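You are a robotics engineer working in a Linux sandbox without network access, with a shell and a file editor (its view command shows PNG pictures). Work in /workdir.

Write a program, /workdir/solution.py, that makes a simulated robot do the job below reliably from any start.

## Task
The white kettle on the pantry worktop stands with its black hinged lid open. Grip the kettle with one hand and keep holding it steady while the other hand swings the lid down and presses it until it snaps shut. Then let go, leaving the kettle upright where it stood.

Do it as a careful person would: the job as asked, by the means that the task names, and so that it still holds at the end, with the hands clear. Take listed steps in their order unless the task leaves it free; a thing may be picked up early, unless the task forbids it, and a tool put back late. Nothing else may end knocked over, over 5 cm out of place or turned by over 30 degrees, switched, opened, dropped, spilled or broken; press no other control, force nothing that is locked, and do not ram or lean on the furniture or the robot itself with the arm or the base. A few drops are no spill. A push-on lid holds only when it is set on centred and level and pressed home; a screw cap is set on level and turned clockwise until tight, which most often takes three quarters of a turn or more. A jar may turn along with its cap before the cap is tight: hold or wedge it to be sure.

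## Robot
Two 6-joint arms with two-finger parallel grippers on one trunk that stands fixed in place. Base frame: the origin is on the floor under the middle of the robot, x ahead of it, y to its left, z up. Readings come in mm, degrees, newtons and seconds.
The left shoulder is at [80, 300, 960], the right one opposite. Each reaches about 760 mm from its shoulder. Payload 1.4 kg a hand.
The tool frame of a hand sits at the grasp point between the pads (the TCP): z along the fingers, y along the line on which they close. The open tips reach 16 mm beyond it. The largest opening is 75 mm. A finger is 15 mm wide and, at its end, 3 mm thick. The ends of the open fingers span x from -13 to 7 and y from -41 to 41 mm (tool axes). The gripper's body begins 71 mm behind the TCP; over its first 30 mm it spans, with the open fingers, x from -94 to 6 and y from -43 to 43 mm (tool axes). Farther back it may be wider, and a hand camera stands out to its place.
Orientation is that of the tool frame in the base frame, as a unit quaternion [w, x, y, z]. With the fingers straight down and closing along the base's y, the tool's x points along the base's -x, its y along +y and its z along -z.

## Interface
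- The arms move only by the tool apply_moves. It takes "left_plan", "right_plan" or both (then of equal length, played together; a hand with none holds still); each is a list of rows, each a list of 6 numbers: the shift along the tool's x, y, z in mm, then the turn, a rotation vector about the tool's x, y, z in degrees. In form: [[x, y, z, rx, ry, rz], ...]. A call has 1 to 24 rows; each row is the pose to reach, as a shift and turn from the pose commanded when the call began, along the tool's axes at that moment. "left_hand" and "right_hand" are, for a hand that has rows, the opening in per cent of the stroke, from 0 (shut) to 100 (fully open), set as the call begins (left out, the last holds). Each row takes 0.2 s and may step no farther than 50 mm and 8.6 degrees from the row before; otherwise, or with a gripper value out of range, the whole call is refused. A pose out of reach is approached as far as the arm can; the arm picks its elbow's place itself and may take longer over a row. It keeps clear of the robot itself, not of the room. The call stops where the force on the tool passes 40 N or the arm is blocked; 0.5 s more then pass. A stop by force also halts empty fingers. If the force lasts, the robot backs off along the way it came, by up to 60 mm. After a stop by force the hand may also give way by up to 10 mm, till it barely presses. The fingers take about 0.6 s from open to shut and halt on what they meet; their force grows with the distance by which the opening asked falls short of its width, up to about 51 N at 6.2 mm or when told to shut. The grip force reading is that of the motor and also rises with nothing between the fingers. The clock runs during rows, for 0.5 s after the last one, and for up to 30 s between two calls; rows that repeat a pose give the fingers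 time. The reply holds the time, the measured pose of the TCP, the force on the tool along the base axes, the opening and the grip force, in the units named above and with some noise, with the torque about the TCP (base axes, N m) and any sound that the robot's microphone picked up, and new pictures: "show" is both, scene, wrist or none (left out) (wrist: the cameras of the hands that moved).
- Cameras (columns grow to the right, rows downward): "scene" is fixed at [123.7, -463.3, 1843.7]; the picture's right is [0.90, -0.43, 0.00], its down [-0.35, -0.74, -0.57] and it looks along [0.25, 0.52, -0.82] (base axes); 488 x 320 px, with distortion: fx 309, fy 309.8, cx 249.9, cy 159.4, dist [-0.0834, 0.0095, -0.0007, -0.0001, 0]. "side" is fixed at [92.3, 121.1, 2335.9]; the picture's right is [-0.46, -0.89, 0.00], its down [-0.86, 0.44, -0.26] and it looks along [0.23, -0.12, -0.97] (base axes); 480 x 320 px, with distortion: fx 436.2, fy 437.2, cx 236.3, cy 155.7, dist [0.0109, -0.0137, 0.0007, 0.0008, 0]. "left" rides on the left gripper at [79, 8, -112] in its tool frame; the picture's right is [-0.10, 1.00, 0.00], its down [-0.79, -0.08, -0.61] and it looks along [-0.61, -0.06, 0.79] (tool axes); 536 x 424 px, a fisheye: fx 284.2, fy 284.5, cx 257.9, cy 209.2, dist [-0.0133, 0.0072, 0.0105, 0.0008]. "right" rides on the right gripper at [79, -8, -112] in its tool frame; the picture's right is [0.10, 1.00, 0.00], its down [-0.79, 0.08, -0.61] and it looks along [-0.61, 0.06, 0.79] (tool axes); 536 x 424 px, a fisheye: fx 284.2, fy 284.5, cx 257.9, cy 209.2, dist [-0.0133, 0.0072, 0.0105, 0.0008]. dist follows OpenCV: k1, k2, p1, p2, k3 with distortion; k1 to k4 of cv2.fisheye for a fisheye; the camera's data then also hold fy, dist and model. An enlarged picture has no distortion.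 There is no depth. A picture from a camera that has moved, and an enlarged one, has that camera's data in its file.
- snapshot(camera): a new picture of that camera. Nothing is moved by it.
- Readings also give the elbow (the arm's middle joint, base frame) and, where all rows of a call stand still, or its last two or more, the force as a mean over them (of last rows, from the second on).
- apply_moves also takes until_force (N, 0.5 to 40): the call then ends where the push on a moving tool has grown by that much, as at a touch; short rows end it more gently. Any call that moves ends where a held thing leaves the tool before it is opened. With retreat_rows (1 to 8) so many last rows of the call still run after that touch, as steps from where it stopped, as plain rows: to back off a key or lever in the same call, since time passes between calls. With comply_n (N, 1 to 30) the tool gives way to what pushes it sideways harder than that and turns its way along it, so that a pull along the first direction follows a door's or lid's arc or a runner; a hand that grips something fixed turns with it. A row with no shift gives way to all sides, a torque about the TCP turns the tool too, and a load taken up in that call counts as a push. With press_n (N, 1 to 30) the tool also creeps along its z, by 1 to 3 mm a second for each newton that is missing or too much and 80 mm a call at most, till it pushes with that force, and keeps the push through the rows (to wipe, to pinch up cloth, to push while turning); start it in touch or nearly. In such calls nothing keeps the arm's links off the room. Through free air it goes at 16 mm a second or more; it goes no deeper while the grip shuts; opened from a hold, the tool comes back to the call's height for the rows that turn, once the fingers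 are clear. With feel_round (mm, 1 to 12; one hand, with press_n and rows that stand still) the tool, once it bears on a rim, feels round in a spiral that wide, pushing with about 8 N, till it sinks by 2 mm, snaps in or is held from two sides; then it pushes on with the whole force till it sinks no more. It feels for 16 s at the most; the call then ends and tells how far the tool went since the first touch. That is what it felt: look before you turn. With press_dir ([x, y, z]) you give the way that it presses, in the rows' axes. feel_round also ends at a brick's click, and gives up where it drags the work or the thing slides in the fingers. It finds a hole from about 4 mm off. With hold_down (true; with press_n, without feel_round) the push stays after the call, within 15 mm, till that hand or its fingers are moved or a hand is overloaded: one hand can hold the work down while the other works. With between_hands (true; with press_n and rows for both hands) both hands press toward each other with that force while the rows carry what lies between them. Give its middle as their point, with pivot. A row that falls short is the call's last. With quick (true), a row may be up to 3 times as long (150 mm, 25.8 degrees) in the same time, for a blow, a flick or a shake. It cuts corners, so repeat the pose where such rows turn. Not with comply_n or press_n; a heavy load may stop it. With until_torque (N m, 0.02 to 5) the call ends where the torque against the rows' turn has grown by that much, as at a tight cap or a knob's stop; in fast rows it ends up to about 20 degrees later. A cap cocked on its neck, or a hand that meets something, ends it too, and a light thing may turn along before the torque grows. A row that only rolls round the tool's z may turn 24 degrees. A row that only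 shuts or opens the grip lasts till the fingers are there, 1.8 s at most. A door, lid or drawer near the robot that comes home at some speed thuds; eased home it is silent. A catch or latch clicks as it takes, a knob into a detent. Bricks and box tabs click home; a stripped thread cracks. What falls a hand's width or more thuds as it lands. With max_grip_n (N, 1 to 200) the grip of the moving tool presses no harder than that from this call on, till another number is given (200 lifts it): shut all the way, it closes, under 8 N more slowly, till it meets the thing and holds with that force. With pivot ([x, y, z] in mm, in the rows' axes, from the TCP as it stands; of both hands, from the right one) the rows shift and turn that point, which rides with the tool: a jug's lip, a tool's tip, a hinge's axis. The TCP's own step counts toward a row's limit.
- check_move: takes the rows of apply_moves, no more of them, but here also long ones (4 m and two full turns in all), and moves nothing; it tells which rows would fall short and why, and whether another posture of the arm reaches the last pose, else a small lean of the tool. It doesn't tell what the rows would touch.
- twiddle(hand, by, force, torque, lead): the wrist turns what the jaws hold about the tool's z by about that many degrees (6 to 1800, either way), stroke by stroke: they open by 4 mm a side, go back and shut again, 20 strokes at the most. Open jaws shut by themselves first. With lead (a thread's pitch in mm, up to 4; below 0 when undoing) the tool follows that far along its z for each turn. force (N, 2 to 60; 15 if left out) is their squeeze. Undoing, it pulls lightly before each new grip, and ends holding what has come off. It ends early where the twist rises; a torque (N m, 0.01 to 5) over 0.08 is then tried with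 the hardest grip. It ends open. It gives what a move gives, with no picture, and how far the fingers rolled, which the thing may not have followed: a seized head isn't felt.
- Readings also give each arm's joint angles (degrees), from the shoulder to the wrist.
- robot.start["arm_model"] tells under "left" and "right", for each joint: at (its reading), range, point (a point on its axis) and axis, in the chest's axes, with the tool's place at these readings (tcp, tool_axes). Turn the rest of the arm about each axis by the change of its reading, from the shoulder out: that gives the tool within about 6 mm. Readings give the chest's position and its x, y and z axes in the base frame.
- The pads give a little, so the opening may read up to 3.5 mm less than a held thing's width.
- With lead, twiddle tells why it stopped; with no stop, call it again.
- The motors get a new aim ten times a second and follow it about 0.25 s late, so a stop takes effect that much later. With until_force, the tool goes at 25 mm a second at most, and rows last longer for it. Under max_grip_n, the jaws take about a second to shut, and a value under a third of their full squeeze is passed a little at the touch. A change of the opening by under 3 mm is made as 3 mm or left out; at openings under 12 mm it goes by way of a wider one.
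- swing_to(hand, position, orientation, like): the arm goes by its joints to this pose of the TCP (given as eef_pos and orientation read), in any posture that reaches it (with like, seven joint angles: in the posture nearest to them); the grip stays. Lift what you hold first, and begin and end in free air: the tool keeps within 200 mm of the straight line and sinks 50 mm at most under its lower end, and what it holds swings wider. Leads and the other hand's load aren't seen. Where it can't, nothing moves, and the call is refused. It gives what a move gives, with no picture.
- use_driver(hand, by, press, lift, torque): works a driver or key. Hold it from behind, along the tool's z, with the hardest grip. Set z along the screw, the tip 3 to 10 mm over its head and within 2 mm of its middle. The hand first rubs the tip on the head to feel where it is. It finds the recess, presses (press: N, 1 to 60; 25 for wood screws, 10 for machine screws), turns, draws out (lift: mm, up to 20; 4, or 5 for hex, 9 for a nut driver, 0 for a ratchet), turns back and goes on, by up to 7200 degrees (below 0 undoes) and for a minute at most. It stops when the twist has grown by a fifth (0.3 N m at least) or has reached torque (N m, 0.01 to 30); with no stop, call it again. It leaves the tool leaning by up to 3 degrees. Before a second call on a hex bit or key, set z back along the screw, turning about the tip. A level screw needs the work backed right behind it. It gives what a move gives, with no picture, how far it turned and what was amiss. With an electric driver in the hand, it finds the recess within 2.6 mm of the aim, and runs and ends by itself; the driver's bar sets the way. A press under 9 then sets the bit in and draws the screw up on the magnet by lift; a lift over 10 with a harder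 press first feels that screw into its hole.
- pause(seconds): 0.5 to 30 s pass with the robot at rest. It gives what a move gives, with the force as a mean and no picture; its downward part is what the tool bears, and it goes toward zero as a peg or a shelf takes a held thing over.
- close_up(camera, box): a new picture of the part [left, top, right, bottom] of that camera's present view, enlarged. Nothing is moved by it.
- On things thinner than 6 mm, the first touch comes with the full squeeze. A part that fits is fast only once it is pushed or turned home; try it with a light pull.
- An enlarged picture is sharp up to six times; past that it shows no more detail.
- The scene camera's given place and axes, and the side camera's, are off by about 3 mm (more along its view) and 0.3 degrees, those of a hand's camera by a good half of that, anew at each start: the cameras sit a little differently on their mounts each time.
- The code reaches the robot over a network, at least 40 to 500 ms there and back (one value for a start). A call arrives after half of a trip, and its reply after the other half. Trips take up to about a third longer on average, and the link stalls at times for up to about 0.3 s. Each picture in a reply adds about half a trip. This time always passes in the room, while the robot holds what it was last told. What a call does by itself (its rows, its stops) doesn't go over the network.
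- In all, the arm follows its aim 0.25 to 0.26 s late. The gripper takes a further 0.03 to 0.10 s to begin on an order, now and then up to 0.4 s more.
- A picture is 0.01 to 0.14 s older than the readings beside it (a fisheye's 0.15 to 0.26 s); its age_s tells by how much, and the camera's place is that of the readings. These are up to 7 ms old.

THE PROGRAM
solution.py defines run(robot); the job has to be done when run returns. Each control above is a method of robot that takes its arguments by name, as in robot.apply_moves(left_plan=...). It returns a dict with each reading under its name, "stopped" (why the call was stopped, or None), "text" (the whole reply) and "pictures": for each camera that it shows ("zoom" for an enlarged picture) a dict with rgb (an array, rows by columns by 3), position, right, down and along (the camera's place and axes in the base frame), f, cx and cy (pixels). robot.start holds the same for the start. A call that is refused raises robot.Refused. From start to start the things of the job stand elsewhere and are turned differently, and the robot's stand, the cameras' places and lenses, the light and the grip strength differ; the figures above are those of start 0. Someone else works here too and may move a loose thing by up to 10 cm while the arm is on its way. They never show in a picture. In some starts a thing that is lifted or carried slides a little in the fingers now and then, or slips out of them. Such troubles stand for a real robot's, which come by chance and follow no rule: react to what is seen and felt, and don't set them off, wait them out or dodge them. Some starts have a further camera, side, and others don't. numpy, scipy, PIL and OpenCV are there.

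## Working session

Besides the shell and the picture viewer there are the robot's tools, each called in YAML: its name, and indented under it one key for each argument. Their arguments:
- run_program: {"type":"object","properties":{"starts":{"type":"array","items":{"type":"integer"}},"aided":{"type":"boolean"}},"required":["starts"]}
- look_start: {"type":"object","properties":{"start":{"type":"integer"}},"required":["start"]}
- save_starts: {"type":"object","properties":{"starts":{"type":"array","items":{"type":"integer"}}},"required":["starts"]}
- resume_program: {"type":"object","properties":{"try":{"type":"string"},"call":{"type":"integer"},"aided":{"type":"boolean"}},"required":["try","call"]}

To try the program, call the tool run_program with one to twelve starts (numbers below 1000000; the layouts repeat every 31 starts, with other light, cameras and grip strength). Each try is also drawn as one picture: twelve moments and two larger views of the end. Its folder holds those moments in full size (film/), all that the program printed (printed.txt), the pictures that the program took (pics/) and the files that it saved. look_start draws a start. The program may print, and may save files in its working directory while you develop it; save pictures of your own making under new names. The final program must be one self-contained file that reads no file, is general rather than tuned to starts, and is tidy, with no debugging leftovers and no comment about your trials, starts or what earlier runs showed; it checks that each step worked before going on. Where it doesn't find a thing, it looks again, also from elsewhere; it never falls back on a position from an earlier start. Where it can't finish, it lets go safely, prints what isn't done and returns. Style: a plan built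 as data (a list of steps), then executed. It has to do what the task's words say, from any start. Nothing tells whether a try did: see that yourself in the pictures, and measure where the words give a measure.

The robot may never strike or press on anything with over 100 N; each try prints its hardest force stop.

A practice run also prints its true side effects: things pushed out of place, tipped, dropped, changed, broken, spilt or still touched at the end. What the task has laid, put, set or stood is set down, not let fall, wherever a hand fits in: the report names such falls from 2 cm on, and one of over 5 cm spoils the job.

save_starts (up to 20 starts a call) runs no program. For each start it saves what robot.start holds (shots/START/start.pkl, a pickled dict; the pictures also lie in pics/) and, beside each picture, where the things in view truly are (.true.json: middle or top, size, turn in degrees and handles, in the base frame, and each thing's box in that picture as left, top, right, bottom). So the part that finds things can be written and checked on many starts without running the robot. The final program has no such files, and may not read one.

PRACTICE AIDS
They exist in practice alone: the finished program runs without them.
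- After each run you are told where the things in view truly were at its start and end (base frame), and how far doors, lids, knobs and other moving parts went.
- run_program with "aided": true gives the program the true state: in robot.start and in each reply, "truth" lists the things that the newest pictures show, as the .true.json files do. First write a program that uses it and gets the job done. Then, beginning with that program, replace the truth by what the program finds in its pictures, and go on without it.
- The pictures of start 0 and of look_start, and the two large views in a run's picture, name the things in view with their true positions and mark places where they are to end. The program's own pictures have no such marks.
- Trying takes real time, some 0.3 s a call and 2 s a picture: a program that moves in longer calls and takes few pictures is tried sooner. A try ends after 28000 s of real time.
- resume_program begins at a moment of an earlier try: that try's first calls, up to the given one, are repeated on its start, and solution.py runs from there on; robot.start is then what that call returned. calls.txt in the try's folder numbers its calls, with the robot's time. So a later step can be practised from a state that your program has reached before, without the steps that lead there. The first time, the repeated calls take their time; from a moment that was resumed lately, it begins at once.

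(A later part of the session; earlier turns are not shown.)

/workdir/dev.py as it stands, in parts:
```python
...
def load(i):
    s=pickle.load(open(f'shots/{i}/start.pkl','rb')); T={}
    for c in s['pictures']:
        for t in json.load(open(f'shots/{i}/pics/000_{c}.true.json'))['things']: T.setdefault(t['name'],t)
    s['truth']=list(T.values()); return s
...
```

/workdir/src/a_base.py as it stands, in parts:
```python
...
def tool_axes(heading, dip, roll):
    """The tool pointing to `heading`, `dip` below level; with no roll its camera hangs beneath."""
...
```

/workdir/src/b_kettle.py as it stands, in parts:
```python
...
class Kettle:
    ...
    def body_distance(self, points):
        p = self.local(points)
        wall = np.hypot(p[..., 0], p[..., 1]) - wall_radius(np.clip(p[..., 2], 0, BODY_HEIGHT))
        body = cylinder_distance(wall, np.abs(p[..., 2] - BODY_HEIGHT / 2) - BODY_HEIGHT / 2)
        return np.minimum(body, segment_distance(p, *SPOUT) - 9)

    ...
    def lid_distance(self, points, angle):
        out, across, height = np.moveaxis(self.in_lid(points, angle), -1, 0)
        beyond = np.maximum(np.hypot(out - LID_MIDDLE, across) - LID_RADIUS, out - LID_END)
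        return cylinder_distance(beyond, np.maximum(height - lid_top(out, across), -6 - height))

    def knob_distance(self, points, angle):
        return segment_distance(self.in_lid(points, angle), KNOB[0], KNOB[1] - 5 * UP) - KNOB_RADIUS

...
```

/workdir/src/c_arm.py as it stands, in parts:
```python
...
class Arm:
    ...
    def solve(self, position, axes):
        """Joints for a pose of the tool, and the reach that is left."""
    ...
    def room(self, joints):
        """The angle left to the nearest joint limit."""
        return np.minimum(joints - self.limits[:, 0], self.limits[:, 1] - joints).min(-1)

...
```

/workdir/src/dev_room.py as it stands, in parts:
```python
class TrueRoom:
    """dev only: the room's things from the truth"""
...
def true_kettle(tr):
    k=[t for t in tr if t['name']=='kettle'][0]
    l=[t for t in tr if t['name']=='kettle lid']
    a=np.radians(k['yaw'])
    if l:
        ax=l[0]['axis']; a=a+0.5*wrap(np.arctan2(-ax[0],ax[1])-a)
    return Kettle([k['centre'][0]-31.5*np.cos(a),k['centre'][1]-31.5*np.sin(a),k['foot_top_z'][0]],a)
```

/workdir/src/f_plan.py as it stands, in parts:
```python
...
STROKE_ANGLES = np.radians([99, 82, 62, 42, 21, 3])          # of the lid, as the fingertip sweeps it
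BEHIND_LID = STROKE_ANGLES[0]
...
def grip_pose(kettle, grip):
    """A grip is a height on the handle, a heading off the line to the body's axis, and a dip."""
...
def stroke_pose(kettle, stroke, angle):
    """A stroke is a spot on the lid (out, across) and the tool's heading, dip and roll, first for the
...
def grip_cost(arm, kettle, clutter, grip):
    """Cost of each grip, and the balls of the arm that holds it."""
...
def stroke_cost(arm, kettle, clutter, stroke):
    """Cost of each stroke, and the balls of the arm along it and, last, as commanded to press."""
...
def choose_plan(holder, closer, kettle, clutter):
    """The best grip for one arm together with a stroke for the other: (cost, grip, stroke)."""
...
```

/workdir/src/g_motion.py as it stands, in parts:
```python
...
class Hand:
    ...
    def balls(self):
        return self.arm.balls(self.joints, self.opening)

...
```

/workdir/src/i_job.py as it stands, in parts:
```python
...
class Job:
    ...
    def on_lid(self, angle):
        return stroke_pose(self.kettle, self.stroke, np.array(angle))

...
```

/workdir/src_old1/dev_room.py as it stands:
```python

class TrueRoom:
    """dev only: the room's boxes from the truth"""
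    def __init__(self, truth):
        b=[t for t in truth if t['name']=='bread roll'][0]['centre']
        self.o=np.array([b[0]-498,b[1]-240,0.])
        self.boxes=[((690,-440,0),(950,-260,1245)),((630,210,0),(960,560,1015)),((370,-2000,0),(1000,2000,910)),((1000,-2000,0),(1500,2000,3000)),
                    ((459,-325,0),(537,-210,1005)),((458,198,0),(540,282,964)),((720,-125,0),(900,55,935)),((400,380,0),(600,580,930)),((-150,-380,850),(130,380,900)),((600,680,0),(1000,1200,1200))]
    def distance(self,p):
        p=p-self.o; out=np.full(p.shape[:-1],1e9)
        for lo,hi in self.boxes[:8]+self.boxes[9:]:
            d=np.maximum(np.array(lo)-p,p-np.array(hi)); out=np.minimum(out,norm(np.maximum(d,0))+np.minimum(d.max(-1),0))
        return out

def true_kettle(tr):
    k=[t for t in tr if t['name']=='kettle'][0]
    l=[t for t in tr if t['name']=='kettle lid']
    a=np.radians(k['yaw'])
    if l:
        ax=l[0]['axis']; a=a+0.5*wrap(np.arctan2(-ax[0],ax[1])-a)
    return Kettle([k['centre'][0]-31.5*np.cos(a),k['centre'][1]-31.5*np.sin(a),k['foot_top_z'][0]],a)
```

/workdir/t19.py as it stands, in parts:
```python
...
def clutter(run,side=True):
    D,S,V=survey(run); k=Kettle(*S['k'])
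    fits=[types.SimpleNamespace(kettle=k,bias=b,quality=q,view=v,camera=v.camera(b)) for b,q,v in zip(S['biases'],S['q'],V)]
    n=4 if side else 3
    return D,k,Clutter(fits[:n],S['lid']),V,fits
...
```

```bash
cd /workdir && cat src/f_plan.py src/g_motion.py src/h_clutter.py
```

```text
# ---------------------------------------------------------------- choosing the grip and the stroke

GRIP_OPENING = 52.0
APPROACH = np.array([0.0, 24.0, 48.0])                       # distances back from the grip
STROKE_ANGLES = np.radians([99, 82, 62, 42, 21, 3])          # of the lid, as the fingertip sweeps it
BEHIND_LID = STROKE_ANGLES[0]
PRESS_MOMENT = 2100.0       # N mm about the hinge that the plan must allow for
HOPELESS = 60.0


def lack(value, wanted, scale):
    """A cost that grows as a margin falls short of what is wanted."""
    return (np.maximum(wanted - value, 0) / scale) ** 2


def strain(arm, joints, reach):
    return (lack(reach, 35, 10) + lack(arm.room(joints), 16 * DEG, 4 * DEG)
            + lack(-np.abs(joints[..., 4]), -55 * DEG, 20 * DEG))


def gap_between(balls, other):
    """The least gap between two sets of balls; the batches broadcast."""
    (a, ra), (b, rb) = balls, other
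    squares = dot(a, a)[..., :, None] + dot(b, b)[..., None, :] - 2 * a @ np.swapaxes(b, -1, -2)
    return (np.sqrt(np.maximum(squares, 0)) - ra[:, None] - rb).min((-1, -2))


def grip_pose(kettle, grip):
    """A grip is a height on the handle, a heading off the line to the body's axis, and a dip."""
    height, swing, dip = np.moveaxis(grip, -1, 0)
    bar = HANDLE[38:10:-1]
    centre = vec(np.interp(height, bar[:, 2], bar[:, 0]), 0, height)
    axes = tool_axes(kettle.yaw + np.pi + swing, dip, 0)
    return kettle.world(centre) + 4 * axes[..., 2] + 5 * axes[..., 0], axes


def stroke_pose(kettle, stroke, angle):
    """A stroke is a spot on the lid (out, across) and the tool's heading, dip and roll, first for the
    open lid and then for the shut one. This is the tool's pose with the fingertip on that spot."""
    share = np.clip(1 - angle / LID_OPEN, 0, 1)[..., None]
    out, across, *attitude = np.moveaxis((1 - share) * stroke[..., :5] + share * stroke[..., 5:], -1, 0)
    axes = tool_axes(*attitude)
    tip = kettle.on_lid(vec(out, across, lid_top(out, across) + FINGERTIP_RADIUS), angle)
    return tip - rotate(axes, FINGERTIP), axes


def grip_cost(arm, kettle, clutter, grip):
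    """Cost of each grip, and the balls of the arm that holds it."""
    position, axes = grip_pose(kettle, grip[:, None])
    position = position - APPROACH[:, None] * axes[..., 2]
    joints, reach = arm.solve(position, np.broadcast_to(axes, position.shape + (3,)))
    centres, radii = arm.balls(joints, GRIP_OPENING)
    doubt = np.clip(0.08 * norm(centres - position[:, :, None]) - 3, 0, 20)

    def least(distance):
        return (distance - radii - doubt).min((1, 2))

    cost = (strain(arm, joints, reach).max(1)
            + lack(least(kettle.body_distance(centres)), 16, 4)
            + lack(least(kettle.handle_distance(centres)), 14, 4)
            + lack(least(kettle.switch_distance(centres)), 30, 7)
            + lack(least(kettle.lid_distance(centres, LID_OPEN)), 25, 6)
            + lack(least(centres[..., 2] - kettle.position[2]), 35, 8)
            + lack(least(clutter.distance(centres)), 28, 9)
            + (grip[:, 1] / (70 * DEG)) ** 2
            + lack(20 - np.abs(grip[:, 0] - 122), 0, 5))
    return cost, (centres[:, 0], radii)


def stroke_cost(arm, kettle, clutter, stroke):
    """Cost of each stroke, and the balls of the arm along it and, last, as commanded to press."""
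    position, axes = stroke_pose(kettle, stroke[:, None], STROKE_ANGLES)
    joints, reach = arm.solve(position, axes)
    preload = arm.preload(joints[:, -1]) * PRESS_MOMENT / np.maximum(stroke[:, 5:6], 40)
    pressing = joints[:, -1] + preload
    swept, radii = arm.balls(np.concatenate([joints, pressing[:, None]], 1), 0)
    centres = swept[:, :-1]
    angles = np.minimum(STROKE_ANGLES, LID_OPEN)[:, None]
    from_tip = norm(centres - (position + rotate(axes, FINGERTIP))[:, :, None])
    wanted = np.minimum(0.25 * from_tip - 6, 26)
    scale = 2 + 0.15 * np.maximum(wanted, 0)
    flat = np.minimum(kettle.lid_distance(centres, angles), kettle.body_distance(centres)) - radii
    raised = np.minimum(kettle.knob_distance(centres, angles), kettle.handle_distance(centres)) - radii
    out, across = stroke[:, [0, 5]], stroke[:, [1, 6]]
    inside = np.minimum(LID_RADIUS - np.hypot(out - LID_MIDDLE, across), LID_END - out)
    cost = (strain(arm, joints, reach).max(1)
            + lack(arm.room(pressing), 8 * DEG, 3 * DEG) + dot(preload, preload) / (30 * DEG) ** 2
            + lack(flat, wanted, scale).max((1, 2))
            + lack(raised, np.maximum(wanted, 13), scale + 2).max((1, 2))
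            + lack(inside, [15, 20], 2.5).sum(1) + lack(out, 55, 5).sum(1)
            + lack((clutter.distance(centres) - radii).min((1, 2)), 45, 12)
            + norm((stroke[:, :5] - stroke[:, 5:]) / [40, 40, 1, 1, 1]) ** 2)
    return cost, (swept, radii)


def crowding(swept, held):
    """The cost of the two arms coming near each other."""
    gaps = gap_between(swept, held)
    return lack(gaps[..., :-1].min(-1), 50, 10) + lack(gaps[..., -1], 35, 10)


def cheapest(cost, candidates, count):
    """The `count` cheapest candidates."""
    costs = np.concatenate([cost(candidates[i:i + 400])[0] for i in range(0, len(candidates), 400)])
    return candidates[np.argsort(costs)[:count]]


def improve(cost, best, spread, rounds=22, tries=70):
    """Random local search; gives the best point and its cost."""
    random = np.random.default_rng(0)
    for shrink in np.geomspace(1, 0.15, rounds):
        steps = random.normal(size=(tries, len(best))) * (random.random((tries, len(best))) < 0.5)
        trial = np.vstack([best, best + shrink * spread * steps])
        costs = cost(trial)
        best = trial[np.argmin(costs)]
    return best, costs.min()


def stroke_seeds(arm, kettle, clutter, count):
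    """Promising strokes that keep the tool's attitude."""
    towards = np.arctan2(*(kettle.position - arm.root)[1::-1])
    attitudes = combinations(towards + np.radians(np.arange(-90, 91, 10)), np.radians([0, 12, 24, 36, 48]),
                             np.radians(np.arange(-120, 121, 30)))
    strokes = np.array([[65, side * 41, *attitude, 80, side * 33, *attitude] for side in (-1, 1) for attitude in attitudes])
    joints, reach = arm.solve(*stroke_pose(kettle, strokes[:, None], STROKE_ANGLES))
    strokes = strokes[np.argsort(strain(arm, joints, reach).max(1))[:900]]
    return cheapest(lambda s: stroke_cost(arm, kettle, clutter, s), strokes, count)


GRIP_SPREAD = np.array([8, 8 * DEG, 8 * DEG])
STROKE_SPREAD = np.array([6, 6, 12 * DEG, 10 * DEG, 22 * DEG] * 2)


def choose_plan(holder, closer, kettle, clutter):
    """The best grip for one arm together with a stroke for the other: (cost, grip, stroke)."""
    grips = combinations([105, 122, 140], np.radians(np.arange(-120, 121, 8)), np.radians(np.arange(-10, 61, 10)))
    grips = cheapest(lambda g: grip_cost(holder, kettle, clutter, g), grips, 40)
    grip_costs, (held, held_radii) = grip_cost(holder, kettle, clutter, grips)
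    if grip_costs.min() > 4 * HOPELESS:
        return np.inf, None, None
    strokes = stroke_seeds(closer, kettle, clutter, 60)
    stroke_costs, swept = stroke_cost(closer, kettle, clutter, strokes)
    totals = np.array([cost + stroke_costs + crowding(swept, (balls, held_radii))
                       for cost, balls in zip(grip_costs, held)])

    def total(both):
        grip_part, (centres, radii) = grip_cost(holder, kettle, clutter, both[:, :3])
        stroke_part, balls = stroke_cost(closer, kettle, clutter, both[:, 3:])
        return grip_part + stroke_part + crowding(balls, (centres[:, None], radii))

    results = []
    for side in (strokes[:, 1] < 0, strokes[:, 1] > 0):
        if side.any():
            i, j = np.unravel_index(np.argmin(np.where(side, totals, np.inf)), totals.shape)
            results.append(improve(total, np.concatenate([grips[i], strokes[j]]),
                                   np.concatenate([GRIP_SPREAD, STROKE_SPREAD]), rounds=40))
    both, cost = min(results, key=lambda result: result[1])
    return cost, both[:3], both[3:]


# ---------------------------------------------------------------- moving

def joint_path(vias, samples):
    """Joints along straight legs through the via points (batches of them)."""
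    t = np.linspace(0, 1, samples + 1)[1:, None]
    legs = [a[..., None, :] + t * (b - a)[..., None, :] for a, b in zip(vias, vias[1:])]
    return np.concatenate(np.broadcast_arrays(*legs), -2)


def way_lengths(poses):
    """How far a hand goes from each pose to the next, its turning included."""
    steps = np.array([offset_between(a, b) for a, b in zip(poses, poses[1:])])
    return norm(steps[:, :3]) + 80 * norm(steps[:, 3:])


def find_route(arm, start, goal, opening, clearance):
    """Joints along a short way from start to goal, and how much nearer to anything it comes than is safe.

    `clearance` gives the gaps between the arm's balls and each kind of obstacle. The farther from its
    two ends, the more clearance the way is to keep.
    """
    ends = clearance(arm.balls(np.array([start, goal]), opening))
    tips = arm.pose(np.array([start, goal]))[0]
    room = min(10 * DEG, arm.room(start), arm.room(goal))

    def survey(vias):
        path = joint_path([start, vias[:, :6], vias[:, 6:], goal], 7)
        gaps = clearance(arm.balls(path, opening))
        tip = arm.pose(path)[0]
        wanted = np.minimum((ends + 0.3 * norm(tip[..., None, :] - tips)[..., None]).min(-2) - 2, 55)
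        whole = np.concatenate([np.broadcast_to(start, (len(path), 1, 6)), path], 1)
        length = norm(np.diff(arm.pose(whole)[0], axis=1)).sum(1) / 300 + norm(np.diff(whole, axis=1)).sum(1) / 2
        risk = (lack(gaps, wanted, 3 + 0.1 * np.abs(wanted)).max(1).sum(-1)
                + lack(arm.room(path), room, 2 * DEG).max(1) + lack(path[..., 2], 22 * DEG, 5 * DEG).max(1))
        return length + risk, path, gaps, risk

    direct = np.concatenate([start + (goal - start) / 3, start + 2 * (goal - start) / 3])
    spread = np.tile(np.radians([15, 18, 22, 25, 22, 25]), 2) * min(1, 0.3 + norm(goal - start))
    seeds = cheapest(survey, direct + spread * np.random.default_rng(0).normal(size=(250, 12)), 3)
    results = []
    for seed in (direct, *seeds):
        vias, _ = improve(lambda v: survey(v)[0], seed, spread, rounds=14, tries=40)
        results.append([part[0] for part in survey(vias[None])])
        if results[-1][-1] < 1:
            break
    _, path, gaps, _ = min(results, key=lambda result: result[0])
    return path, (np.minimum(ends.min(0) - 3, 5) - gaps).max()


class Station:
    """The robot, its latest readings, and how many clicks it has heard."""

    def __init__(self, robot):
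        self.robot, self.reply, self.clicks = robot, dict(robot.start), 0

    def call(self, control, **arguments):
        try:
            reply = getattr(self.robot, control)(**arguments)
        except self.robot.Refused as refusal:
            raise Trouble(f"{control} was refused: {refusal}") from refusal
        self.reply.update(reply)
        self.clicks += "click" in str(reply.get("heard", ""))
        return reply


class Hand:
    """One arm as it is commanded and read.

    `sag` is how far the reading rests from the command, and `bias` how far the tool truly is
    from the reading. `blind` is how far it has gone since its camera last told the bias. Poses
    given to the methods are true ones.
    """

    def __init__(self, station, side):
        self.station, self.side = station, side
        self.arm = Arm(side, station.reply)
        self.command = self.reading
        self.sag, self.bias, self.blind = np.zeros(6), np.zeros(6), np.inf

    @property
    def reading(self):
        w, x, y, z = self.station.reply[self.side + "_orientation"]
        return np.array(self.station.reply[self.side + "_eef_pos"], float), Rotation.from_quat([x, y, z, w]).as_matrix()

    @property
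    def pose(self):
        return chained(self.reading, as_pose(self.bias))

    @property
    def opening(self):
        return self.station.reply[self.side + "_opening"]

    @property
    def squeeze(self):
        return self.station.reply[self.side + "_finger_force"]

    @property
    def joints(self):
        return self.arm.solve(*self.pose)[0]

    def balls(self):
        return self.arm.balls(self.joints, self.opening)

    def within_limits(self, joints):
        return np.clip(joints, self.arm.limits[:, 0] + 2 * DEG, self.arm.limits[:, 1] - 2 * DEG)

    def command_for(self, pose):
        command = displaced(chained(pose, inverse(as_pose(self.bias))), -self.sag)
        return self.arm.pose(self.within_limits(self.arm.solve(*command)[0]))

    def give_up(self, reason):
        self.command, self.sag = self.reading, np.zeros(6)
        raise Trouble(f"the {self.side} arm was stopped ({reason})")

    def send(self, commands, opening=None, **options):
        """Plays commanded poses, one to a row, passing over one or two that fall short."""
        if opening is not None:
            options[self.side + "_hand"] = 100 * opening / STROKE
        shortfalls = 0
        while commands:
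            origin, axes = self.command
            rows = [[*((position - origin) @ axes), *np.degrees(rotvec_of(axes.T @ turned))]
                    for position, turned in commands[:24]]
            reply = self.station.call("apply_moves", **{self.side + "_plan": np.round(rows, 3).tolist()}, **options)
            short = re.search(r"out of reach.*?row (\d+)", reply["text"])
            shortfalls += bool(short)
            if reply["stopped"] or shortfalls > 2:
                self.give_up(reply["stopped"] or "out of reach")
            played = int(short[1]) if short else len(rows)
            self.command, commands = commands[played - 1], commands[played:]

    def move(self, poses, step=35.0, **options):
        """Glides through the poses, at most `step` mm to a row, and comes to rest."""
        fine = [self.command]
        for pose in poses:
            fine += between(fine[-1], self.command_for(pose), step / 10, step / 55 * DEG)
        self.blind += way_lengths(fine).sum()
        phases = np.linspace(0, np.pi, len(fine) // 6 + 3)[1:]
        rows = [fine[round((len(fine) - 1) * (1 - np.cos(phase)) / 2)] for phase in phases]
        self.send(rows + rows[-1:] * 2, **options)
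        self.sag = offset_between(self.command, self.reading)
        if norm(self.sag[:3]) > 35:
            self.give_up("it trails far behind its command")

    def settle(self, pose, tolerance=2.0):
        """Corrects the command until the tool rests at the pose."""
        for _ in range(3):
            error = offset_between(self.pose, pose)
            if norm(error[:3]) > tolerance or norm(error[3:]) > tolerance * DEG:
                self.move([pose], step=10.0)

    def set_fingers(self, opening, **options):
        self.send([self.command] * 5, opening, **options)

    def press_down(self, force):
        """Winds the soft joints up until the fingertip presses with that force, and lets off again."""
        joints = self.arm.solve(*self.command)[0]
        fine = self.arm.pose(self.within_limits(joints + np.arange(force + 0.1)[:, None] * self.arm.preload(joints)))
        steps = offset_between((fine[0][:-1], fine[1][:-1]), (fine[0][1:], fine[1][1:]))
        stride = int(np.clip(min(45 / norm(steps[:, :3]).max(), 8 * DEG / norm(steps[:, 3:]).max()), 1, 4))
        rising = list(zip(*fine))[::-stride][::-1]
        self.send(rising + rising[-1:] * 3 + rising[-2::-1] + [self.command])


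# ---------------------------------------------------------------- the things round the kettle

SURROUNDINGS = np.array([[280, -520, WORKTOP + 8], [920, 520, WORKTOP + 408]])
CELL = 10.0


def front_edge(fits):
    """The x of the worktop's edge: the plainest long line at its height in front of the kettle."""
    xs, ys = np.arange(SURROUNDINGS[0, 0], fits[0].kettle.position[0] - 50, 3), np.arange(-500, 501, 10)
    points = combinations(xs, ys, [WORKTOP])
    scores = np.zeros(len(points))
    for fit in fits:
        pixels, aside = (fit.view.project(points + step, fit.camera) for step in (0, [0, 1, 0]))
        normals = (aside - pixels)[:, ::-1] * [1, -1]
        scores += np.max([fit.view.lookup(fit.view.edge_maps, pixels, direction_index(s * normals)) for s in (1, -1)], 0)
    return xs[np.argmax(scores.reshape(len(xs), -1).sum(1))]


def segment(fit, lid_angle):
    """Masks of a view: what neither robot nor kettle hides, what of that is coloured, what is black,
    and what is a wide plain area such as worktop or wall."""
    view, kettle = fit.view, fit.kettle
    seen = view.usable.copy()
    for part, (points, normals) in SURFACES.items():
        points = revolved([[87, -3], [79, 204]], 24) if part == "body" else points + 7 * normals
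        points = kettle.on_lid(points, lid_angle) if part in ("lid", "knob") else kettle.world(points)
        cv2.fillConvexPoly(seen, cv2.convexHull(view.project(points.reshape(-1, 3), fit.camera).astype(np.int32)), 0)

    rgb = cv2.GaussianBlur(view.picture["rgb"].astype(np.float32), (0, 0), 1.0) + 4
    grey = rgb.mean(2)
    white = np.percentile(grey[seen > 0], 97)
    rgb /= np.median((rgb / grey[..., None])[(grey > 0.25 * white) & (rgb.max(2) < 245)], axis=0)
    coloured = ((rgb.max(2) - rgb.min(2)) / (rgb.max(2) + 0.1 * white) > 0.27) * seen
    black = (grey < np.where(coloured, 0.28, 0.18) * white) * seen
    plain = 1 - (coloured | black | (norm(view.slopes) > 0.025) * seen)
    millimetre = view.focal[0] / norm(kettle.position - view.position)
    coloured, black, plain = (cv2.morphologyEx(mask, cv2.MORPH_OPEN, disc(radius * millimetre))
                              for mask, radius in ((coloured, 3), (black, 2), (plain, 36)))
    return seen, coloured, cv2.morphologyEx(black, cv2.MORPH_CLOSE, disc(16 * millimetre)), plain * seen


class Clutter:
    """What else stands on the worktop, as columns of cells.

    A column rises as far as a hand's camera sees it in the same colour as its foot, and ends
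    where any camera sees plain background through it.
    """

    def __init__(self, fits, lid_angle):
        fits = [fit for fit in fits if fit.view.on_hand or fit.quality > FAIR_FIT]
        spans = [np.arange(low, high, CELL) for low, high in SURROUNDINGS.T]
        filled, free = np.zeros((2, *map(len, spans)), bool)
        for fit in fits:
            pixels = fit.view.project(combinations(*spans), fit.camera).reshape(*free.shape, 2)
            seen, coloured, black, plain = (fit.view.lookup(mask, pixels) > 0 for mask in segment(fit, lid_angle))
            free |= plain
            feet = np.diff(View(fit.view.picture).shows(pixels), axis=2, prepend=False)
            for thing in (coloured, black) if fit.view.on_hand else ():
                ended = feet & ~thing | ndimage.minimum_filter1d(seen & ~thing, 4, axis=2, origin=1)
                standing = thing & ~np.logical_or.accumulate(ended, axis=2)
                filled |= np.logical_or.accumulate(standing[..., ::-1], axis=2)[..., ::-1]
        filled = ndimage.maximum_filter1d(filled, 3, axis=2, origin=1) & ~np.logical_or.accumulate(free, axis=2)
        filled[spans[0] < front_edge(fits)] = False
        filled = ndimage.binary_opening(filled, np.ones((2, 2, 1)))
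        self.filled = filled
        self.distances = CELL * ndimage.distance_transform_edt(~filled) if filled.any() else np.full(free.shape, 1e3)

    def distance(self, points):
        inside = np.clip(points, SURROUNDINGS[0], SURROUNDINGS[1] - CELL)
        cells = np.moveaxis((inside - SURROUNDINGS[0]) / CELL, -1, 0)
        return np.hypot(ndimage.map_coordinates(self.distances, cells, order=1, mode="nearest"), norm(points - inside))
```

```bash
cd /workdir && cat src/dev_log.py src/dev_room.py nt.sh t21.py looks.py
```

```text
# ======== dev only
import pickle, time, traceback
LOG=[]; NOTES=[]
def note(*a): NOTES.append(' '.join(str(x) for x in a))
np.set_printoptions(linewidth=200,suppress=True)
def r1(b): return np.round(np.concatenate([b[:3],np.asarray(b[3:])/DEG]),1).tolist()
_call=Station.call
def call(self,control,**kw):
    r=_call(self,control,**kw)
    LOG.append(dict(name=control,kw=kw,r=r,tag=TAG[0]))
    extra={k:v for k,v in r.items() if not k.startswith(('left_','right_','chest','t','pictures','stopped')) and 'allow a turn' not in k and 'times;' not in k}
    if extra or r.get('stopped'): note('   reply',len(LOG),extra,r.get('stopped'))
    return r
Station.call=call
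TAG=['']; JOB=[None]; LOOKS=[]
_lock=lock_on
def _wrap(name):
    f=getattr(Job,name)
    def g(self,*a,**k):
        global lock_on
        fits=[]
        def spy(view,kettle,lid,*aa):
            x=_lock(view,kettle,lid,*aa); fits.append((lid,x)); LOOKS.append(dict(call=len(LOG),kind=name,tag=TAG[0],usable=view.usable,mount=view.mount,k=(kettle.position,kettle.yaw),lid=lid,args=aa,bias=x.bias,k2=(x.kettle.position,x.kettle.yaw),q=x.quality,n=x.count)); return x
        lock_on=spy
        try: return f(self,*a,**k)
        finally:
            lock_on=_lock
            h=a[0] if a else self.closer
            for lid,x in fits:
                if name=='check_unmoved': note('   watch',len(LOG),f'q{x.quality:.2f}/{x.count}',r1([*(x.kettle.position-self.kettle.position),wrap(x.kettle.yaw-self.kettle.yaw)]))
                else: note('   look',len(LOG),h.side,f'lid{lid/DEG:.0f} q{x.quality:.2f}/{x.count} e{x.evidence:.0f}',r1(x.bias),'sag',r1(h.sag))
    setattr(Job,name,g)
_wrap('take_bearings'); _wrap('check_unmoved')
_fr=find_route
def find_route(*a):
    p,g=_fr(*a); note('   route',a[0].side,'intr',round(g),'len',round(norm(np.diff(a[0].pose(p)[0],axis=0)).sum())); return p,g
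_cp=choose_plan
def choose_plan(*a):
    r=_cp(*a); note('   plan',a[0].side,round(min(r[0],9999),1),*([] if r[1] is None else [np.round(r[1]/[1,DEG,DEG]),np.round(r[2]/([1,1,DEG,DEG,DEG]*2))])); return r
_fk=find_kettle
SURVEYS=[]
def find_kettle(views,lids):
    r=_fk(views,lids)
    note('   find',len(LOG),r and (round(r[0]/DEG),r[1][0].kettle.position.round(),round(r[1][0].kettle.yaw/DEG),[(round(float(f.quality),2),f.count) for f in r[1]]))
    SURVEYS.append(dict(call=len(LOG),views=[(v.picture,v.mount if v.on_hand else None,v.usable) for v in views],lid=r and r[0],k=r and (r[1][0].kettle.position,r[1][0].kettle.yaw),biases=r and [f.bias for f in r[1]],q=r and [f.quality for f in r[1]]))
    return r
_pd=Hand.press_down
def press_down(self,force):
    try: _pd(self,force)
    finally: note('   press',len(LOG),force,'clicks',self.station.clicks,'off',r1(offset_between(self.command,self.reading))); PRESS.append(force)
Hand.press_down=press_down; PRESS=[]
def _step(name,f):
    def g(job):
        JOB[0]=job; TAG[0]=f.__name__; t=time.process_time(); note(f.__name__,len(LOG))
        try: f(job)
        except Trouble as e: note('   TROUBLE',e); raise
        finally:
            if f.__name__=='grip_handle': note('   grip',job.holder.opening,job.holder.squeeze)
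    return name,g
PLAN=[_step(*s) for s in PLAN]; RETREAT=[_step(*s) for s in RETREAT]
_run=run
def run(robot):
    global Clutter
    if 'truth' in robot.start and 'Clutter' not in globals():
        room=TrueRoom(robot.start['truth']); Clutter=lambda *a: room
    t=time.time()
    try: _run(robot)
    except Exception: traceback.print_exc()
    print('calls',len(LOG),'press',PRESS,'secs',round(time.time()-t))
    open('notes.txt','w').write('\n'.join(NOTES)+'\n')
    pickle.dump(dict(start=robot.start,log=LOG,looks=LOOKS,surveys=SURVEYS),open('log.pkl','wb'))

class TrueRoom:
    """dev only: the room's things from the truth"""
    def __init__(self, truth):
        b=[t for t in truth if t['name']=='bread roll'][0]['centre']
        self.o=np.array([b[0]-498,b[1]-240,0.])
        self.boxes=dict(cof=((690,-440,0),(950,-260,1245)),press=((630,210,0),(960,560,1015)),wall=((1000,-2000,0),(1500,2000,3000)),mugh=((505,-325,925),(525,-290,995)),mw=((600,680,0),(1000,1200,1200)))
        self.cyl=dict(mug=(498,-260,40,1005),roll=(498,240,42,962),base=(798,-32,85,935),plate=(498,480,100,930))
    def parts(self,p):
        p=p-self.o; out={}
        for n,(lo,hi) in self.boxes.items():
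            d=np.maximum(np.array(lo)-p,p-np.array(hi)); out[n]=norm(np.maximum(d,0))+np.minimum(d.max(-1),0)
        for n,(x,y,r,z) in self.cyl.items():
            out[n]=cylinder_distance(np.hypot(p[...,0]-x,p[...,1]-y)-r,np.abs(p[...,2]-(z+910)/2)-(z-910)/2)
        return out
    def distance(self,p): return np.min(list(self.parts(p).values()),0)

def true_kettle(tr):
    k=[t for t in tr if t['name']=='kettle'][0]
    l=[t for t in tr if t['name']=='kettle lid']
    a=np.radians(k['yaw'])
    if l:
        ax=l[0]['axis']; a=a+0.5*wrap(np.arctan2(-ax[0],ax[1])-a)
    return Kettle([k['centre'][0]-31.5*np.cos(a),k['centre'][1]-31.5*np.sin(a),k['foot_top_z'][0]],a)
#!/bin/bash
# compact notes of runs
for r in "$@"; do echo "== $r"; grep -E "plan|TROUBLE|reply|press |grip |find" runs/$r/notes.txt | sed 's/  */ /g; s/array//g; s/\. / /g' | cut -c1-150; done
from t19 import *
import t19,t18
exec(src('g_','i_'),vars(t18))
from t18 import *
def test(i,mode,move=None):
    s=load(i); room=TrueRoom(s['truth']); k=true_kettle(s['truth']); A={x:Arm(x,s) for x in SIDES}
    if mode!='t' and glob.glob(f'runs/0[1-9]*_start{i}/notes.txt'):
        run=sorted(glob.glob(f'runs/0[1-9]*_start{i}/notes.txt'))[-1].split('/')[1]; _,k,C,_,_=clutter(run,mode=='s')
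    else: C=room
    if move is not None: k=Kettle(k.position+[*move[:2],0],k.yaw+move[2]*DEG)
    t=time.process_time()
    res=sorted([(*choose_plan(A[h],A[c],k,C),h,c) for h,c in (SIDES,SIDES[::-1])],key=lambda r:r[0]); cost,g,st,h,c=res[0]
    out=f'{i} y{k.yaw/DEG:.0f} {h[0]} c{cost:.0f}/{min(res[1][0],999):.0f}'
    if g is None: return out
    H,Cl=A[h],A[c]; home={x:A[x].solve(*lookout_pose(x,LOOKOUTS[0]))[0] for x in SIDES}
    G=grip_pose(k,g); qg=H.solve(*G)[0]; held=H.balls(qg,23); B,r=H.balls(qg,GRIP_OPENING)
    out+=f' g{np.round(g/[1,DEG,DEG]).astype(int)} body{(k.body_distance(B)-r).min():.0f} room{(room.distance(B)-r).min():.0f}'
    out+=f'/{(C.distance(B)-r).min():.0f} s{np.round(st/([1,1,DEG,DEG,DEG]*2)).astype(int)}'
    def route(arm,a,b,op,other,lid):
        def parts(balls,C):
            c,r=balls
            return [(k.distance(c,lid)-r).min(-1),(np.minimum(C.distance(c),c[...,2]-WORKTOP)-r).min(-1),gap_between(balls,other)]
        t=time.process_time(); path,gap=find_route(arm,a,b,op,lambda balls:vec(*parts(balls,C)))
        fine=joint_path([a,*path],3); tip=arm.pose(fine)[0]; P=np.array(parts(arm.balls(fine,op),room)); far=np.minimum(norm(tip-tip[-1]),norm(tip-tip[0]))>70
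        return f' | {P[0].min():.0f}/{P[0][far].min() if far.any() else 0:.0f} r{P[1].min():.0f} a{P[2].min():.0f} '+'!'*int(gap>0)
    out+=route(H,home[h],H.solve(*backed(G,APPROACH[-1]))[0],GRIP_OPENING,Cl.balls(home[c],75),LID_OPEN)
    out+=route(Cl,home[c],Cl.solve(*stroke_pose(k,st,np.array(BEHIND_LID)))[0],0,held,LID_OPEN)
    p,R=stroke_pose(k,st,np.array(0.))
    out+=route(Cl,Cl.solve(p+25*UP,R)[0],home[c],0,held,0.)
    return ' '.join(out.split()).replace('[ ','[')
if __name__=='__main__':
    for i in sys.argv[2:]: print(test(int(i),sys.argv[1]),flush=True)
# usage: looks.py run:call[,call] ...   -> pics/a.png
from dev import *
import sys
exec(src('a_','b_','c_','d_','e_','dev_vis'))
ims=[]
for a in sys.argv[1:]:
    run,calls=a.split(':'); D=pickle.load(open(f'runs/{run}/log.pkl','rb'))
    for c in map(int,calls.split(',')):
        L=[l for l in D['looks'] if l['call']==c]; l=max(L,key=lambda l:(l['q']*(l['n']+10)-.3*l['n']))
        pic=list(D['log'][c-1]['r']['pictures'].values())[0]
        v=View(pic,l['mount']); v.usable=l['usable']; k=Kettle(*l['k2'])
        f=Fit(v,k,l['lid'],np.zeros(4),l['bias']); print(run,c,round(f.quality,2),partsup(f))
        ims.append(picture(v,k,l['bias'],l['lid'],1.0,f"{run[9:]}:{c} q{l['q']:.2f}"))
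cv2.imwrite('pics/a.png',grid(ims,min(3,len(ims))))
```

```bash
cd /workdir && export OMP_NUM_THREADS=1 OPENBLAS_NUM_THREADS=1 && cat t19.py t18.py dev.py | head -120; time python3 t21.py s 28 0 21 24
```

```text
from t18 import *
import types,time
def clutter(run,side=True):
    D,S,V=survey(run); k=Kettle(*S['k'])
    fits=[types.SimpleNamespace(kettle=k,bias=b,quality=q,view=v,camera=v.camera(b)) for b,q,v in zip(S['biases'],S['q'],V)]
    n=4 if side else 3
    return D,k,Clutter(fits[:n],S['lid']),V,fits
def hmap(C,room,k,text):
    h=(C.filled*np.arange(1,C.filled.shape[2]+1)).max(2)*CELL
    im=cv2.applyColorMap(np.uint8(np.clip(h/250*255,0,255)),cv2.COLORMAP_TURBO); im[h==0]=255
    im=cv2.resize(im[::-1,::-1],None,fx=4,fy=4,interpolation=cv2.INTER_NEAREST)
    px=lambda x,y:(int((SURROUNDINGS[1,1]-5-y)*.4),int((SURROUNDINGS[1,0]-5-x)*.4))
    for lo,hi in room.boxes.values(): cv2.rectangle(im,px(*(lo+room.o)[:2]),px(*(hi+room.o)[:2]),(0,0,0),1)
    for x,y,r,z in room.cyl.values(): cv2.circle(im,px(x+room.o[0],y+room.o[1]),int(r*.4),(0,0,0),1)
    cv2.circle(im,px(*k.position[:2]),31,(255,0,255),1); cv2.line(im,px(*k.position[:2]),px(*k.world(np.array([140.,0,0]))[:2]),(255,0,255),2)
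    cv2.putText(im,text,(170,250),0,.6,(0,0,0),2); return cv2.copyMakeBorder(im,1,1,1,1,0)
if __name__=='__main__':
    ims=[]
    for run in sys.argv[2:]:
        D,k,C,V,fits=clutter('01[34]_start'+run,sys.argv[1]=='s'); room=TrueRoom(load(int(run))['truth']); ims.append(hmap(C,room,k,f'{run} edge{front_edge(fits[:3])-room.o[0]:.0f}'))
    cv2.imwrite('pics/a.png',grid(ims,4))
from dev import *
import sys,glob
exec(src('a_','b_','c_','d_','e_','f_','h_','dev_room','dev_vis'))
def survey(run,n=0):
    D=pickle.load(open(sorted(glob.glob(f'runs/{run}/log.pkl'))[-1],'rb')); S=D['surveys'][n]; V=[]
    for pic,mount,us in S['views']:
        v=View(pic,mount); v.usable=us.copy(); V.append(v)
    return D,S,V
if __name__=='__main__':
  ims=[]
  for run in sys.argv[1:]:
    D,S,V=survey(run)
    for v in V:
        c,b=striking(v); im=gam(v.picture['rgb'][:,:,::-1].copy(),.7)
        im[c]=im[c]*.5+[127,0,127]; im[b&~c]=im[b&~c]*.5+[0,127,0]; im[v.usable==0]//=3
        ims.append(cv2.resize(im[:300] if v.on_hand else im,(440,270),interpolation=cv2.INTER_AREA))
  cv2.imwrite('pics/a.png',grid(ims,4))
import numpy as np, cv2, pickle, json
def proj(c,P):
    d=np.asarray(P,float)-c['position']; X=d@c['right']; Y=d@c['down']; Z=d@c['along']
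    m=c.get('model'); fy=c.get('fy',c['f'])
    if m=='fisheye':
        r=np.hypot(X,Y)+1e-9; t=np.arctan2(r,Z); k=c['dist']; t2=t*t
        s=t*(1+t2*(k[0]+t2*(k[1]+t2*(k[2]+t2*k[3]))))/r; x,y=X*s,Y*s
    else:
        x,y=X/Z,Y/Z
        if m=='radial':
            k=c['dist']; r2=x*x+y*y; s=1+r2*(k[0]+r2*(k[1]+r2*k[4]))
            x,y=x*s+2*k[2]*x*y+k[3]*(r2+2*x*x), y*s+k[2]*(r2+2*y*y)+2*k[3]*x*y
    return np.stack([c['cx']+c['f']*x,c['cy']+fy*y],-1)
def kpose(tr):
    k=[t for t in tr if t['name']=='kettle'][0]
    l=[t for t in tr if t['name']=='kettle lid']
    a=np.radians(k['yaw'])
    if l:
        ax=l[0]['axis']; a2=np.arctan2(-ax[0],ax[1]); a=a+0.5*((a2-a+np.pi)%(2*np.pi)-np.pi)
    return np.array([k['centre'][0]-31.5*np.cos(a),k['centre'][1]-31.5*np.sin(a),k['foot_top_z'][0]]),a
def Rz(a): return np.array([[np.cos(a),-np.sin(a),0],[np.sin(a),np.cos(a),0],[0,0,1]])
def big(c,s):
    return cv2.resize(c['rgb'][:,:,::-1],None,fx=s,fy=s,interpolation=cv2.INTER_CUBIC)
def draw(im,c,P,s,col=(0,0,255),closed=False):
    u=(proj(c,P)+0.5)*s-0.5
    cv2.polylines(im,[np.round(u*16).astype(np.int32)],closed,col,1,cv2.LINE_AA,4)
def dots(im,c,P,s,col=(0,0,255),r=1):
    for u in (proj(c,P)+0.5)*s-0.5:
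        if np.all(np.abs(u)<1e4): cv2.circle(im,(int(round(u[0])),int(round(u[1]))),r,col,-1)
def grid(ims,n):
    h=max(i.shape[0] for i in ims); w=max(i.shape[1] for i in ims)
    ims=[cv2.copyMakeBorder(i,0,h-i.shape[0],0,w-i.shape[1],0) for i in ims]
    while len(ims)%n: ims.append(np.zeros_like(ims[0]))
    return np.vstack([np.hstack(ims[i:i+n]) for i in range(0,len(ims),n)])
def gam(im,g=0.55): return (255*(im/255.)**g).astype(np.uint8)
def load(i):
    s=pickle.load(open(f'shots/{i}/start.pkl','rb')); T={}
    for c in s['pictures']:
        for t in json.load(open(f'shots/{i}/pics/000_{c}.true.json'))['things']: T.setdefault(t['name'],t)
    s['truth']=list(T.values()); return s
def src(*names):
    import glob
    return ''.join(open(glob.glob(f'src/{n}*.py')[0]).read() for n in names)
28 y25 l c36/999 g[140 85 -4] body20 room63/38 s[55 43 61 -10 90 76 32 76 -2 77] | 27/52 r12 a349 | -2/30 r57 a93 | 21/47 r74 a135
0 y-0 r c19/22 g[118 -88 7] body17 room72/36 s[80 -38 -65 9 -78 84 -32 -69 4 -80] | 26/53 r31 a327 | 16/48 r76 a96 | 22/58 r75 a129
21 y54 l c16/96 g[117 82 9] body21 room24/31 s[73 -42 -6 4 8 78 -35 -11 9 2] | 26/66 r20 a335 | 5/38 r75 a43 | 23/60 r75 a109
24 y73 l c11/45 g[115 78 11] body21 room24/29 s[77 -40 9 3 8 82 -32 -10 0 -5] | 26/77 r24 a345 | 6/43 r75 a44 | 22/51 r75 a109
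real	0m27.262s
user	0m24.455s
sys	0m2.709s
```

View /workdir/runs/014_start28/film.png

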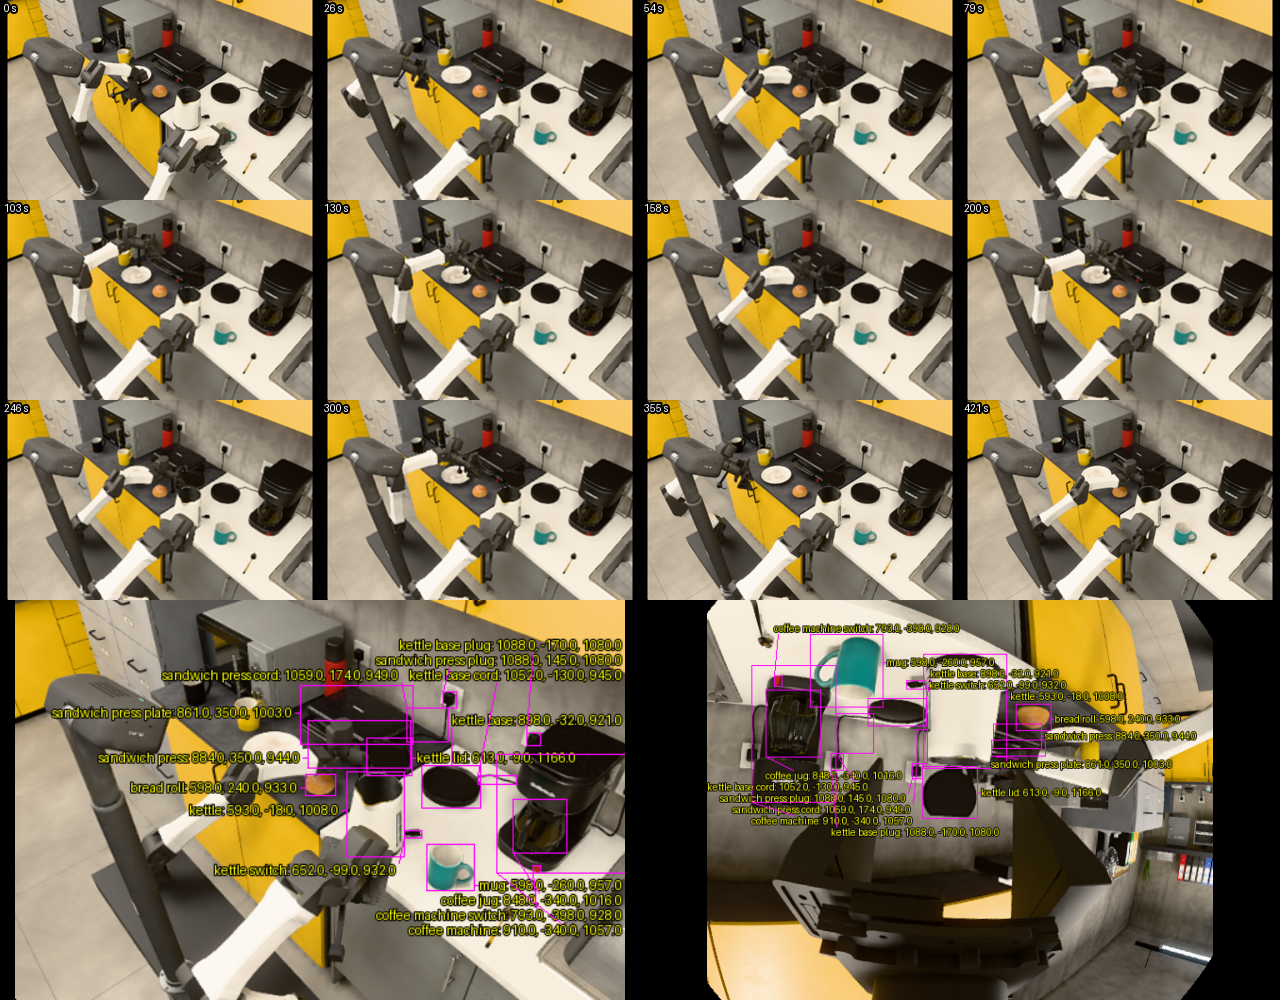

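```bash
cd /workdir && export OMP_NUM_THREADS=1 OPENBLAS_NUM_THREADS=1 && cat > t22.py <<'E'
from t21 import *
def terms(i,mode='s',move=None):
    s=load(i); room=TrueRoom(s['truth']); k=true_kettle(s['truth']); A={x:Arm(x,s) for x in SIDES}
    C=room
    if mode!='t' and glob.glob(f'runs/0[1-9]*_start{i}/notes.txt'):
        run=sorted(glob.glob(f'runs/0[1-9]*_start{i}/notes.txt'))[-1].split('/')[1]; _,k,C,_,_=clutter(run,mode=='s')
    res=sorted([(*choose_plan(A[h],A[c],k,C),h,c) for h,c in (SIDES,SIDES[::-1])],key=lambda r:r[0]); cost,g,st,h,c=res[0]
    arm=A[c]; p,R=stroke_pose(k,st,STROKE_ANGLES); q,reach=arm.solve(p,R); B,r=arm.balls(q,0); ang=np.minimum(STROKE_ANGLES,LID_OPEN)[:,None]
    print(i,k.position.round(),round(k.yaw/DEG),'cost',round(cost,1),'grip',grip_cost(A[h],k,C,g[None])[0].round(1),'stroke',stroke_cost(arm,k,C,st[None])[0].round(1),np.round(st/STROKE_SPREAD*np.where(STROKE_SPREAD<1,STROKE_SPREAD/DEG,STROKE_SPREAD)))
    print(' reach',reach.round(),'room',(arm.room(q)/DEG).round(),'yaw',(q[:,4]/DEG).round())
    d=k.lid_distance(B,ang)-r; print(' lid',d.min(1).round(),d.argmin(1),'body',(k.body_distance(B)-r).min(1).round(),'knob',(k.knob_distance(B,ang)-r).min(1).round())
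    qg,rg=A[h].solve(*grip_pose(k,g)); print(' grip reach',rg.round(),'room',(A[h].room(qg)/DEG).round(),(qg/DEG).round())
if __name__=='__main__':
    for i in sys.argv[1:]: terms(int(i))
E
python3 t22.py 28 0 21 24 17 8
```

```text
28 [562. -31. 910.] 25 cost 36.3 grip [25.5] stroke [10.8] [ 55.  43.  61. -10.  90.  76.  32.  76.  -2.  77.]
 reach [27. 41. 47. 57. 67. 74.] room [17. 16. 20. 24. 22. 18.] yaw [50. 51. 56. 61. 66. 70.]
 lid [-2. -8. -8. -6. -3. -0.] [ 5  2 16 16 16 14] body [19. 30. 35. 33. 24.  7.] knob [33. 30. 25. 21. 18. 15.]
 grip reach 26.0 room 31.0 [-13.  31.  37. -14. -57.  -7.]
0 [453.  23. 910.] 0 cost 19.2 grip [18.6] stroke [0.6] [ 80. -38. -65.   9. -78.  84. -32. -69.   4. -80.]
 reach [ 60.  76. 101. 131. 163. 188.] room [32. 33. 32. 32. 31. 30.] yaw [-56. -55. -56. -56. -57. -58.]
 lid [16. -2. -1. -0. -0. -0.] [5 2 2 2 0 0] body [81. 79. 72. 57. 35. 12.] knob [24. 21. 20. 19. 17. 16.]
 grip reach 28.0 room 15.0 [ 18.  37.  38.  24.  73. -24.]
21 [531. -35. 910.] 54 cost 15.8 grip [12.5] stroke [2.9] [ 73. -42.  -6.   4.   8.  78. -35. -11.   9.   2.]
 reach [ 33.  48.  61.  78.  96. 110.] room [32. 32. 32. 31. 30. 30.] yaw [-56. -56. -56. -57. -58. -58.]
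 lid [ 5. -5. -4. -1.  0.  1.] [19 16 16 16 14 14] body [74. 73. 69. 58. 37. 15.] knob [26. 24. 23. 21. 19. 17.]
 grip reach 129.0 room 61.0 [-16.  62.  83. -10. -27.   5.]
24 [555.  18. 909.] 73 cost 10.8 grip [8.4] stroke [2.1] [ 77. -40.   9.   3.   8.  82. -32. -10.  -0.  -5.]
 reach [ 32.  47.  61.  78.  96. 108.] room [47. 48. 43. 38. 33. 28.] yaw [-41. -40. -45. -50. -55. -60.]
 lid [ 6. -4. -3. -0.  0.  1.] [19 16 16 16 14  0] body [78. 76. 73. 61. 39. 15.] knob [25. 23. 21. 19. 18. 16.]
 grip reach 168.0 room 61.0 [-13.  71.  95. -13. -16.   3.]
17 [455.  25. 910.] -12 cost 8.9 grip [8.2] stroke [0.7] [ 77. -39. -72.   8. -75.  81. -32. -72.   4. -75.]
 reach [ 35.  51.  78. 109. 142. 167.] room [26. 26. 25. 25. 25. 25.] yaw [-62. -62. -63. -63. -63. -63.]
 lid [13. -3. -2. -1. -0. -0.] [19  2  2  2  0  0] body [76. 75. 68. 55. 34. 12.] knob [25. 22. 20. 19. 17. 16.]
 grip reach 33.0 room 18.0 [ 16.  41.  41.  32.  70. -30.]
8 [431. -43. 909.] -11 cost 11.2 grip [10.6] stroke [0.6] [ 79. -35. -75.   9. -83.  83. -31. -79.   7. -81.]
 reach [ 36.  52.  76. 103. 132. 154.] room [31. 31. 31. 30. 30. 29.] yaw [-57. -57. -57. -58. -58. -59.]
 lid [14. -2. -2. -0. -0. -0.] [5 2 2 2 0 0] body [79. 77. 70. 57. 35. 13.] knob [22. 19. 18. 17. 16. 15.]
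 grip reach 46.0 room 18.0 [ 10.  48.  49.  50.  70. -50.]
```

```bash
cd /workdir && export OMP_NUM_THREADS=1 OPENBLAS_NUM_THREADS=1 && python3 - <<'E'
import re
p='src/f_plan.py'; s=open(p).read()
s=s.replace('''BEHIND_LID = STROKE_ANGLES[0]
''','''BEHIND_LID = STROKE_ANGLES[0]
SIDESTEP = 14.0             # how far farther out the fingertip begins, so as to pass the lid's edge
''')
s=s.replace('''    axes = tool_axes(*attitude)
    tip = kettle.on_lid(''','''    across = across + np.sign(across) * np.interp(angle, [LID_OPEN, BEHIND_LID], [0, SIDESTEP])
    axes = tool_axes(*attitude)
    tip = kettle.on_lid(''')
s=s.replace('''    wanted = np.minimum(0.25 * from_tip - 6, 26)
''','''    wanted = np.clip(0.25 * from_tip - 6, np.where(angles < STROKE_ANGLES[:, None], 14, -6), 26)
''')
open(p,'w').write(s)
E
python3 t22.py 28 0 21 24; python3 t21.py s 28 21
```

```text
28 [562. -31. 910.] 25 cost 35.4 grip [25.4] stroke [10.] [67. 45. 53. -4. 30. 76. 35. 70. 13. 47.]
 reach [33. 49. 48. 48. 46. 41.] room [46. 47. 41. 36. 31. 28.] yaw [42. 41. 47. 52. 57. 60.]
 lid [ 3. -8. -8. -4.  0. -0.] [ 5  2  2 16 14 14] body [18. 17. 43. 52. 36. 14.] knob [43. 27. 24. 22. 19. 17.]
 grip reach 27.0 room 31.0 [-13.  30.  37. -16. -57.  -7.]
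0 [453.  23. 910.] 0 cost 19.2 grip [18.6] stroke [0.6] [ 84. -33. -66.  11. -81.  84. -31. -70.   3. -82.]
 reach [ 49.  63.  94. 128. 163. 190.] room [30. 32. 31. 31. 30. 29.] yaw [-58. -56. -57. -57. -58. -59.]
 lid [21. -2. -1. -0. -0. -0.] [2 2 2 2 0 0] body [85. 82. 74. 58. 35. 11.] knob [33. 18. 17. 17. 16. 16.]
 grip reach 27.0 room 15.0 [ 18.  37.  37.  25.  73. -24.]
21 [531. -35. 910.] 54 cost 15.4 grip [12.2] stroke [2.7] [ 72. -42.  -7.   4.   8.  79. -33. -15.  -5. -10.]
 reach [ 31.  43.  68.  96. 126. 147.] room [30. 31. 29. 27. 25. 23.] yaw [-58. -57. -59. -61. -63. -65.]
 lid [16. -5. -4. -2.  0.  1.] [16 16 16 16 16  0] body [77. 72. 69. 57. 36. 13.] knob [39. 24. 23. 20. 18. 16.]
 grip reach 132.0 room 62.0 [-17.  62.  84. -12. -26.   4.]
24 [555.  18. 909.] 73 cost 10.3 grip [8.2] stroke [1.8] [ 77. -39.   8.   3.   9.  77. -35. -10.  16.  -5.]
 reach [34. 43. 43. 45. 46. 43.] room [44. 46. 42. 39. 36. 33.] yaw [-44. -42. -46. -49. -52. -55.]
 lid [16. -4. -2. -0.  0.  1.] [19 16 16 14 14  0] body [80. 77. 72. 59. 38. 15.] knob [36. 22. 21. 19. 18. 16.]
 grip reach 167.0 room 62.0 [-13.  71.  95. -12. -16.   3.]
28 y25 l c35/999 g[140 85 -5] body20 room64/35 s[67 45 53 -4 30 76 35 70 13 47] | 27/50 r12 a349 | 3/40 r69 a114 | 23/48 r75 a140
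21 y54 l c15/92 g[117 83 9] body20 room27/33 s[72 -42 -7 4 8 79 -33 -15 -5 -10] | 26/65 r23 a335 | 16/52 r75 a43 | 22/50 r75 a109
```

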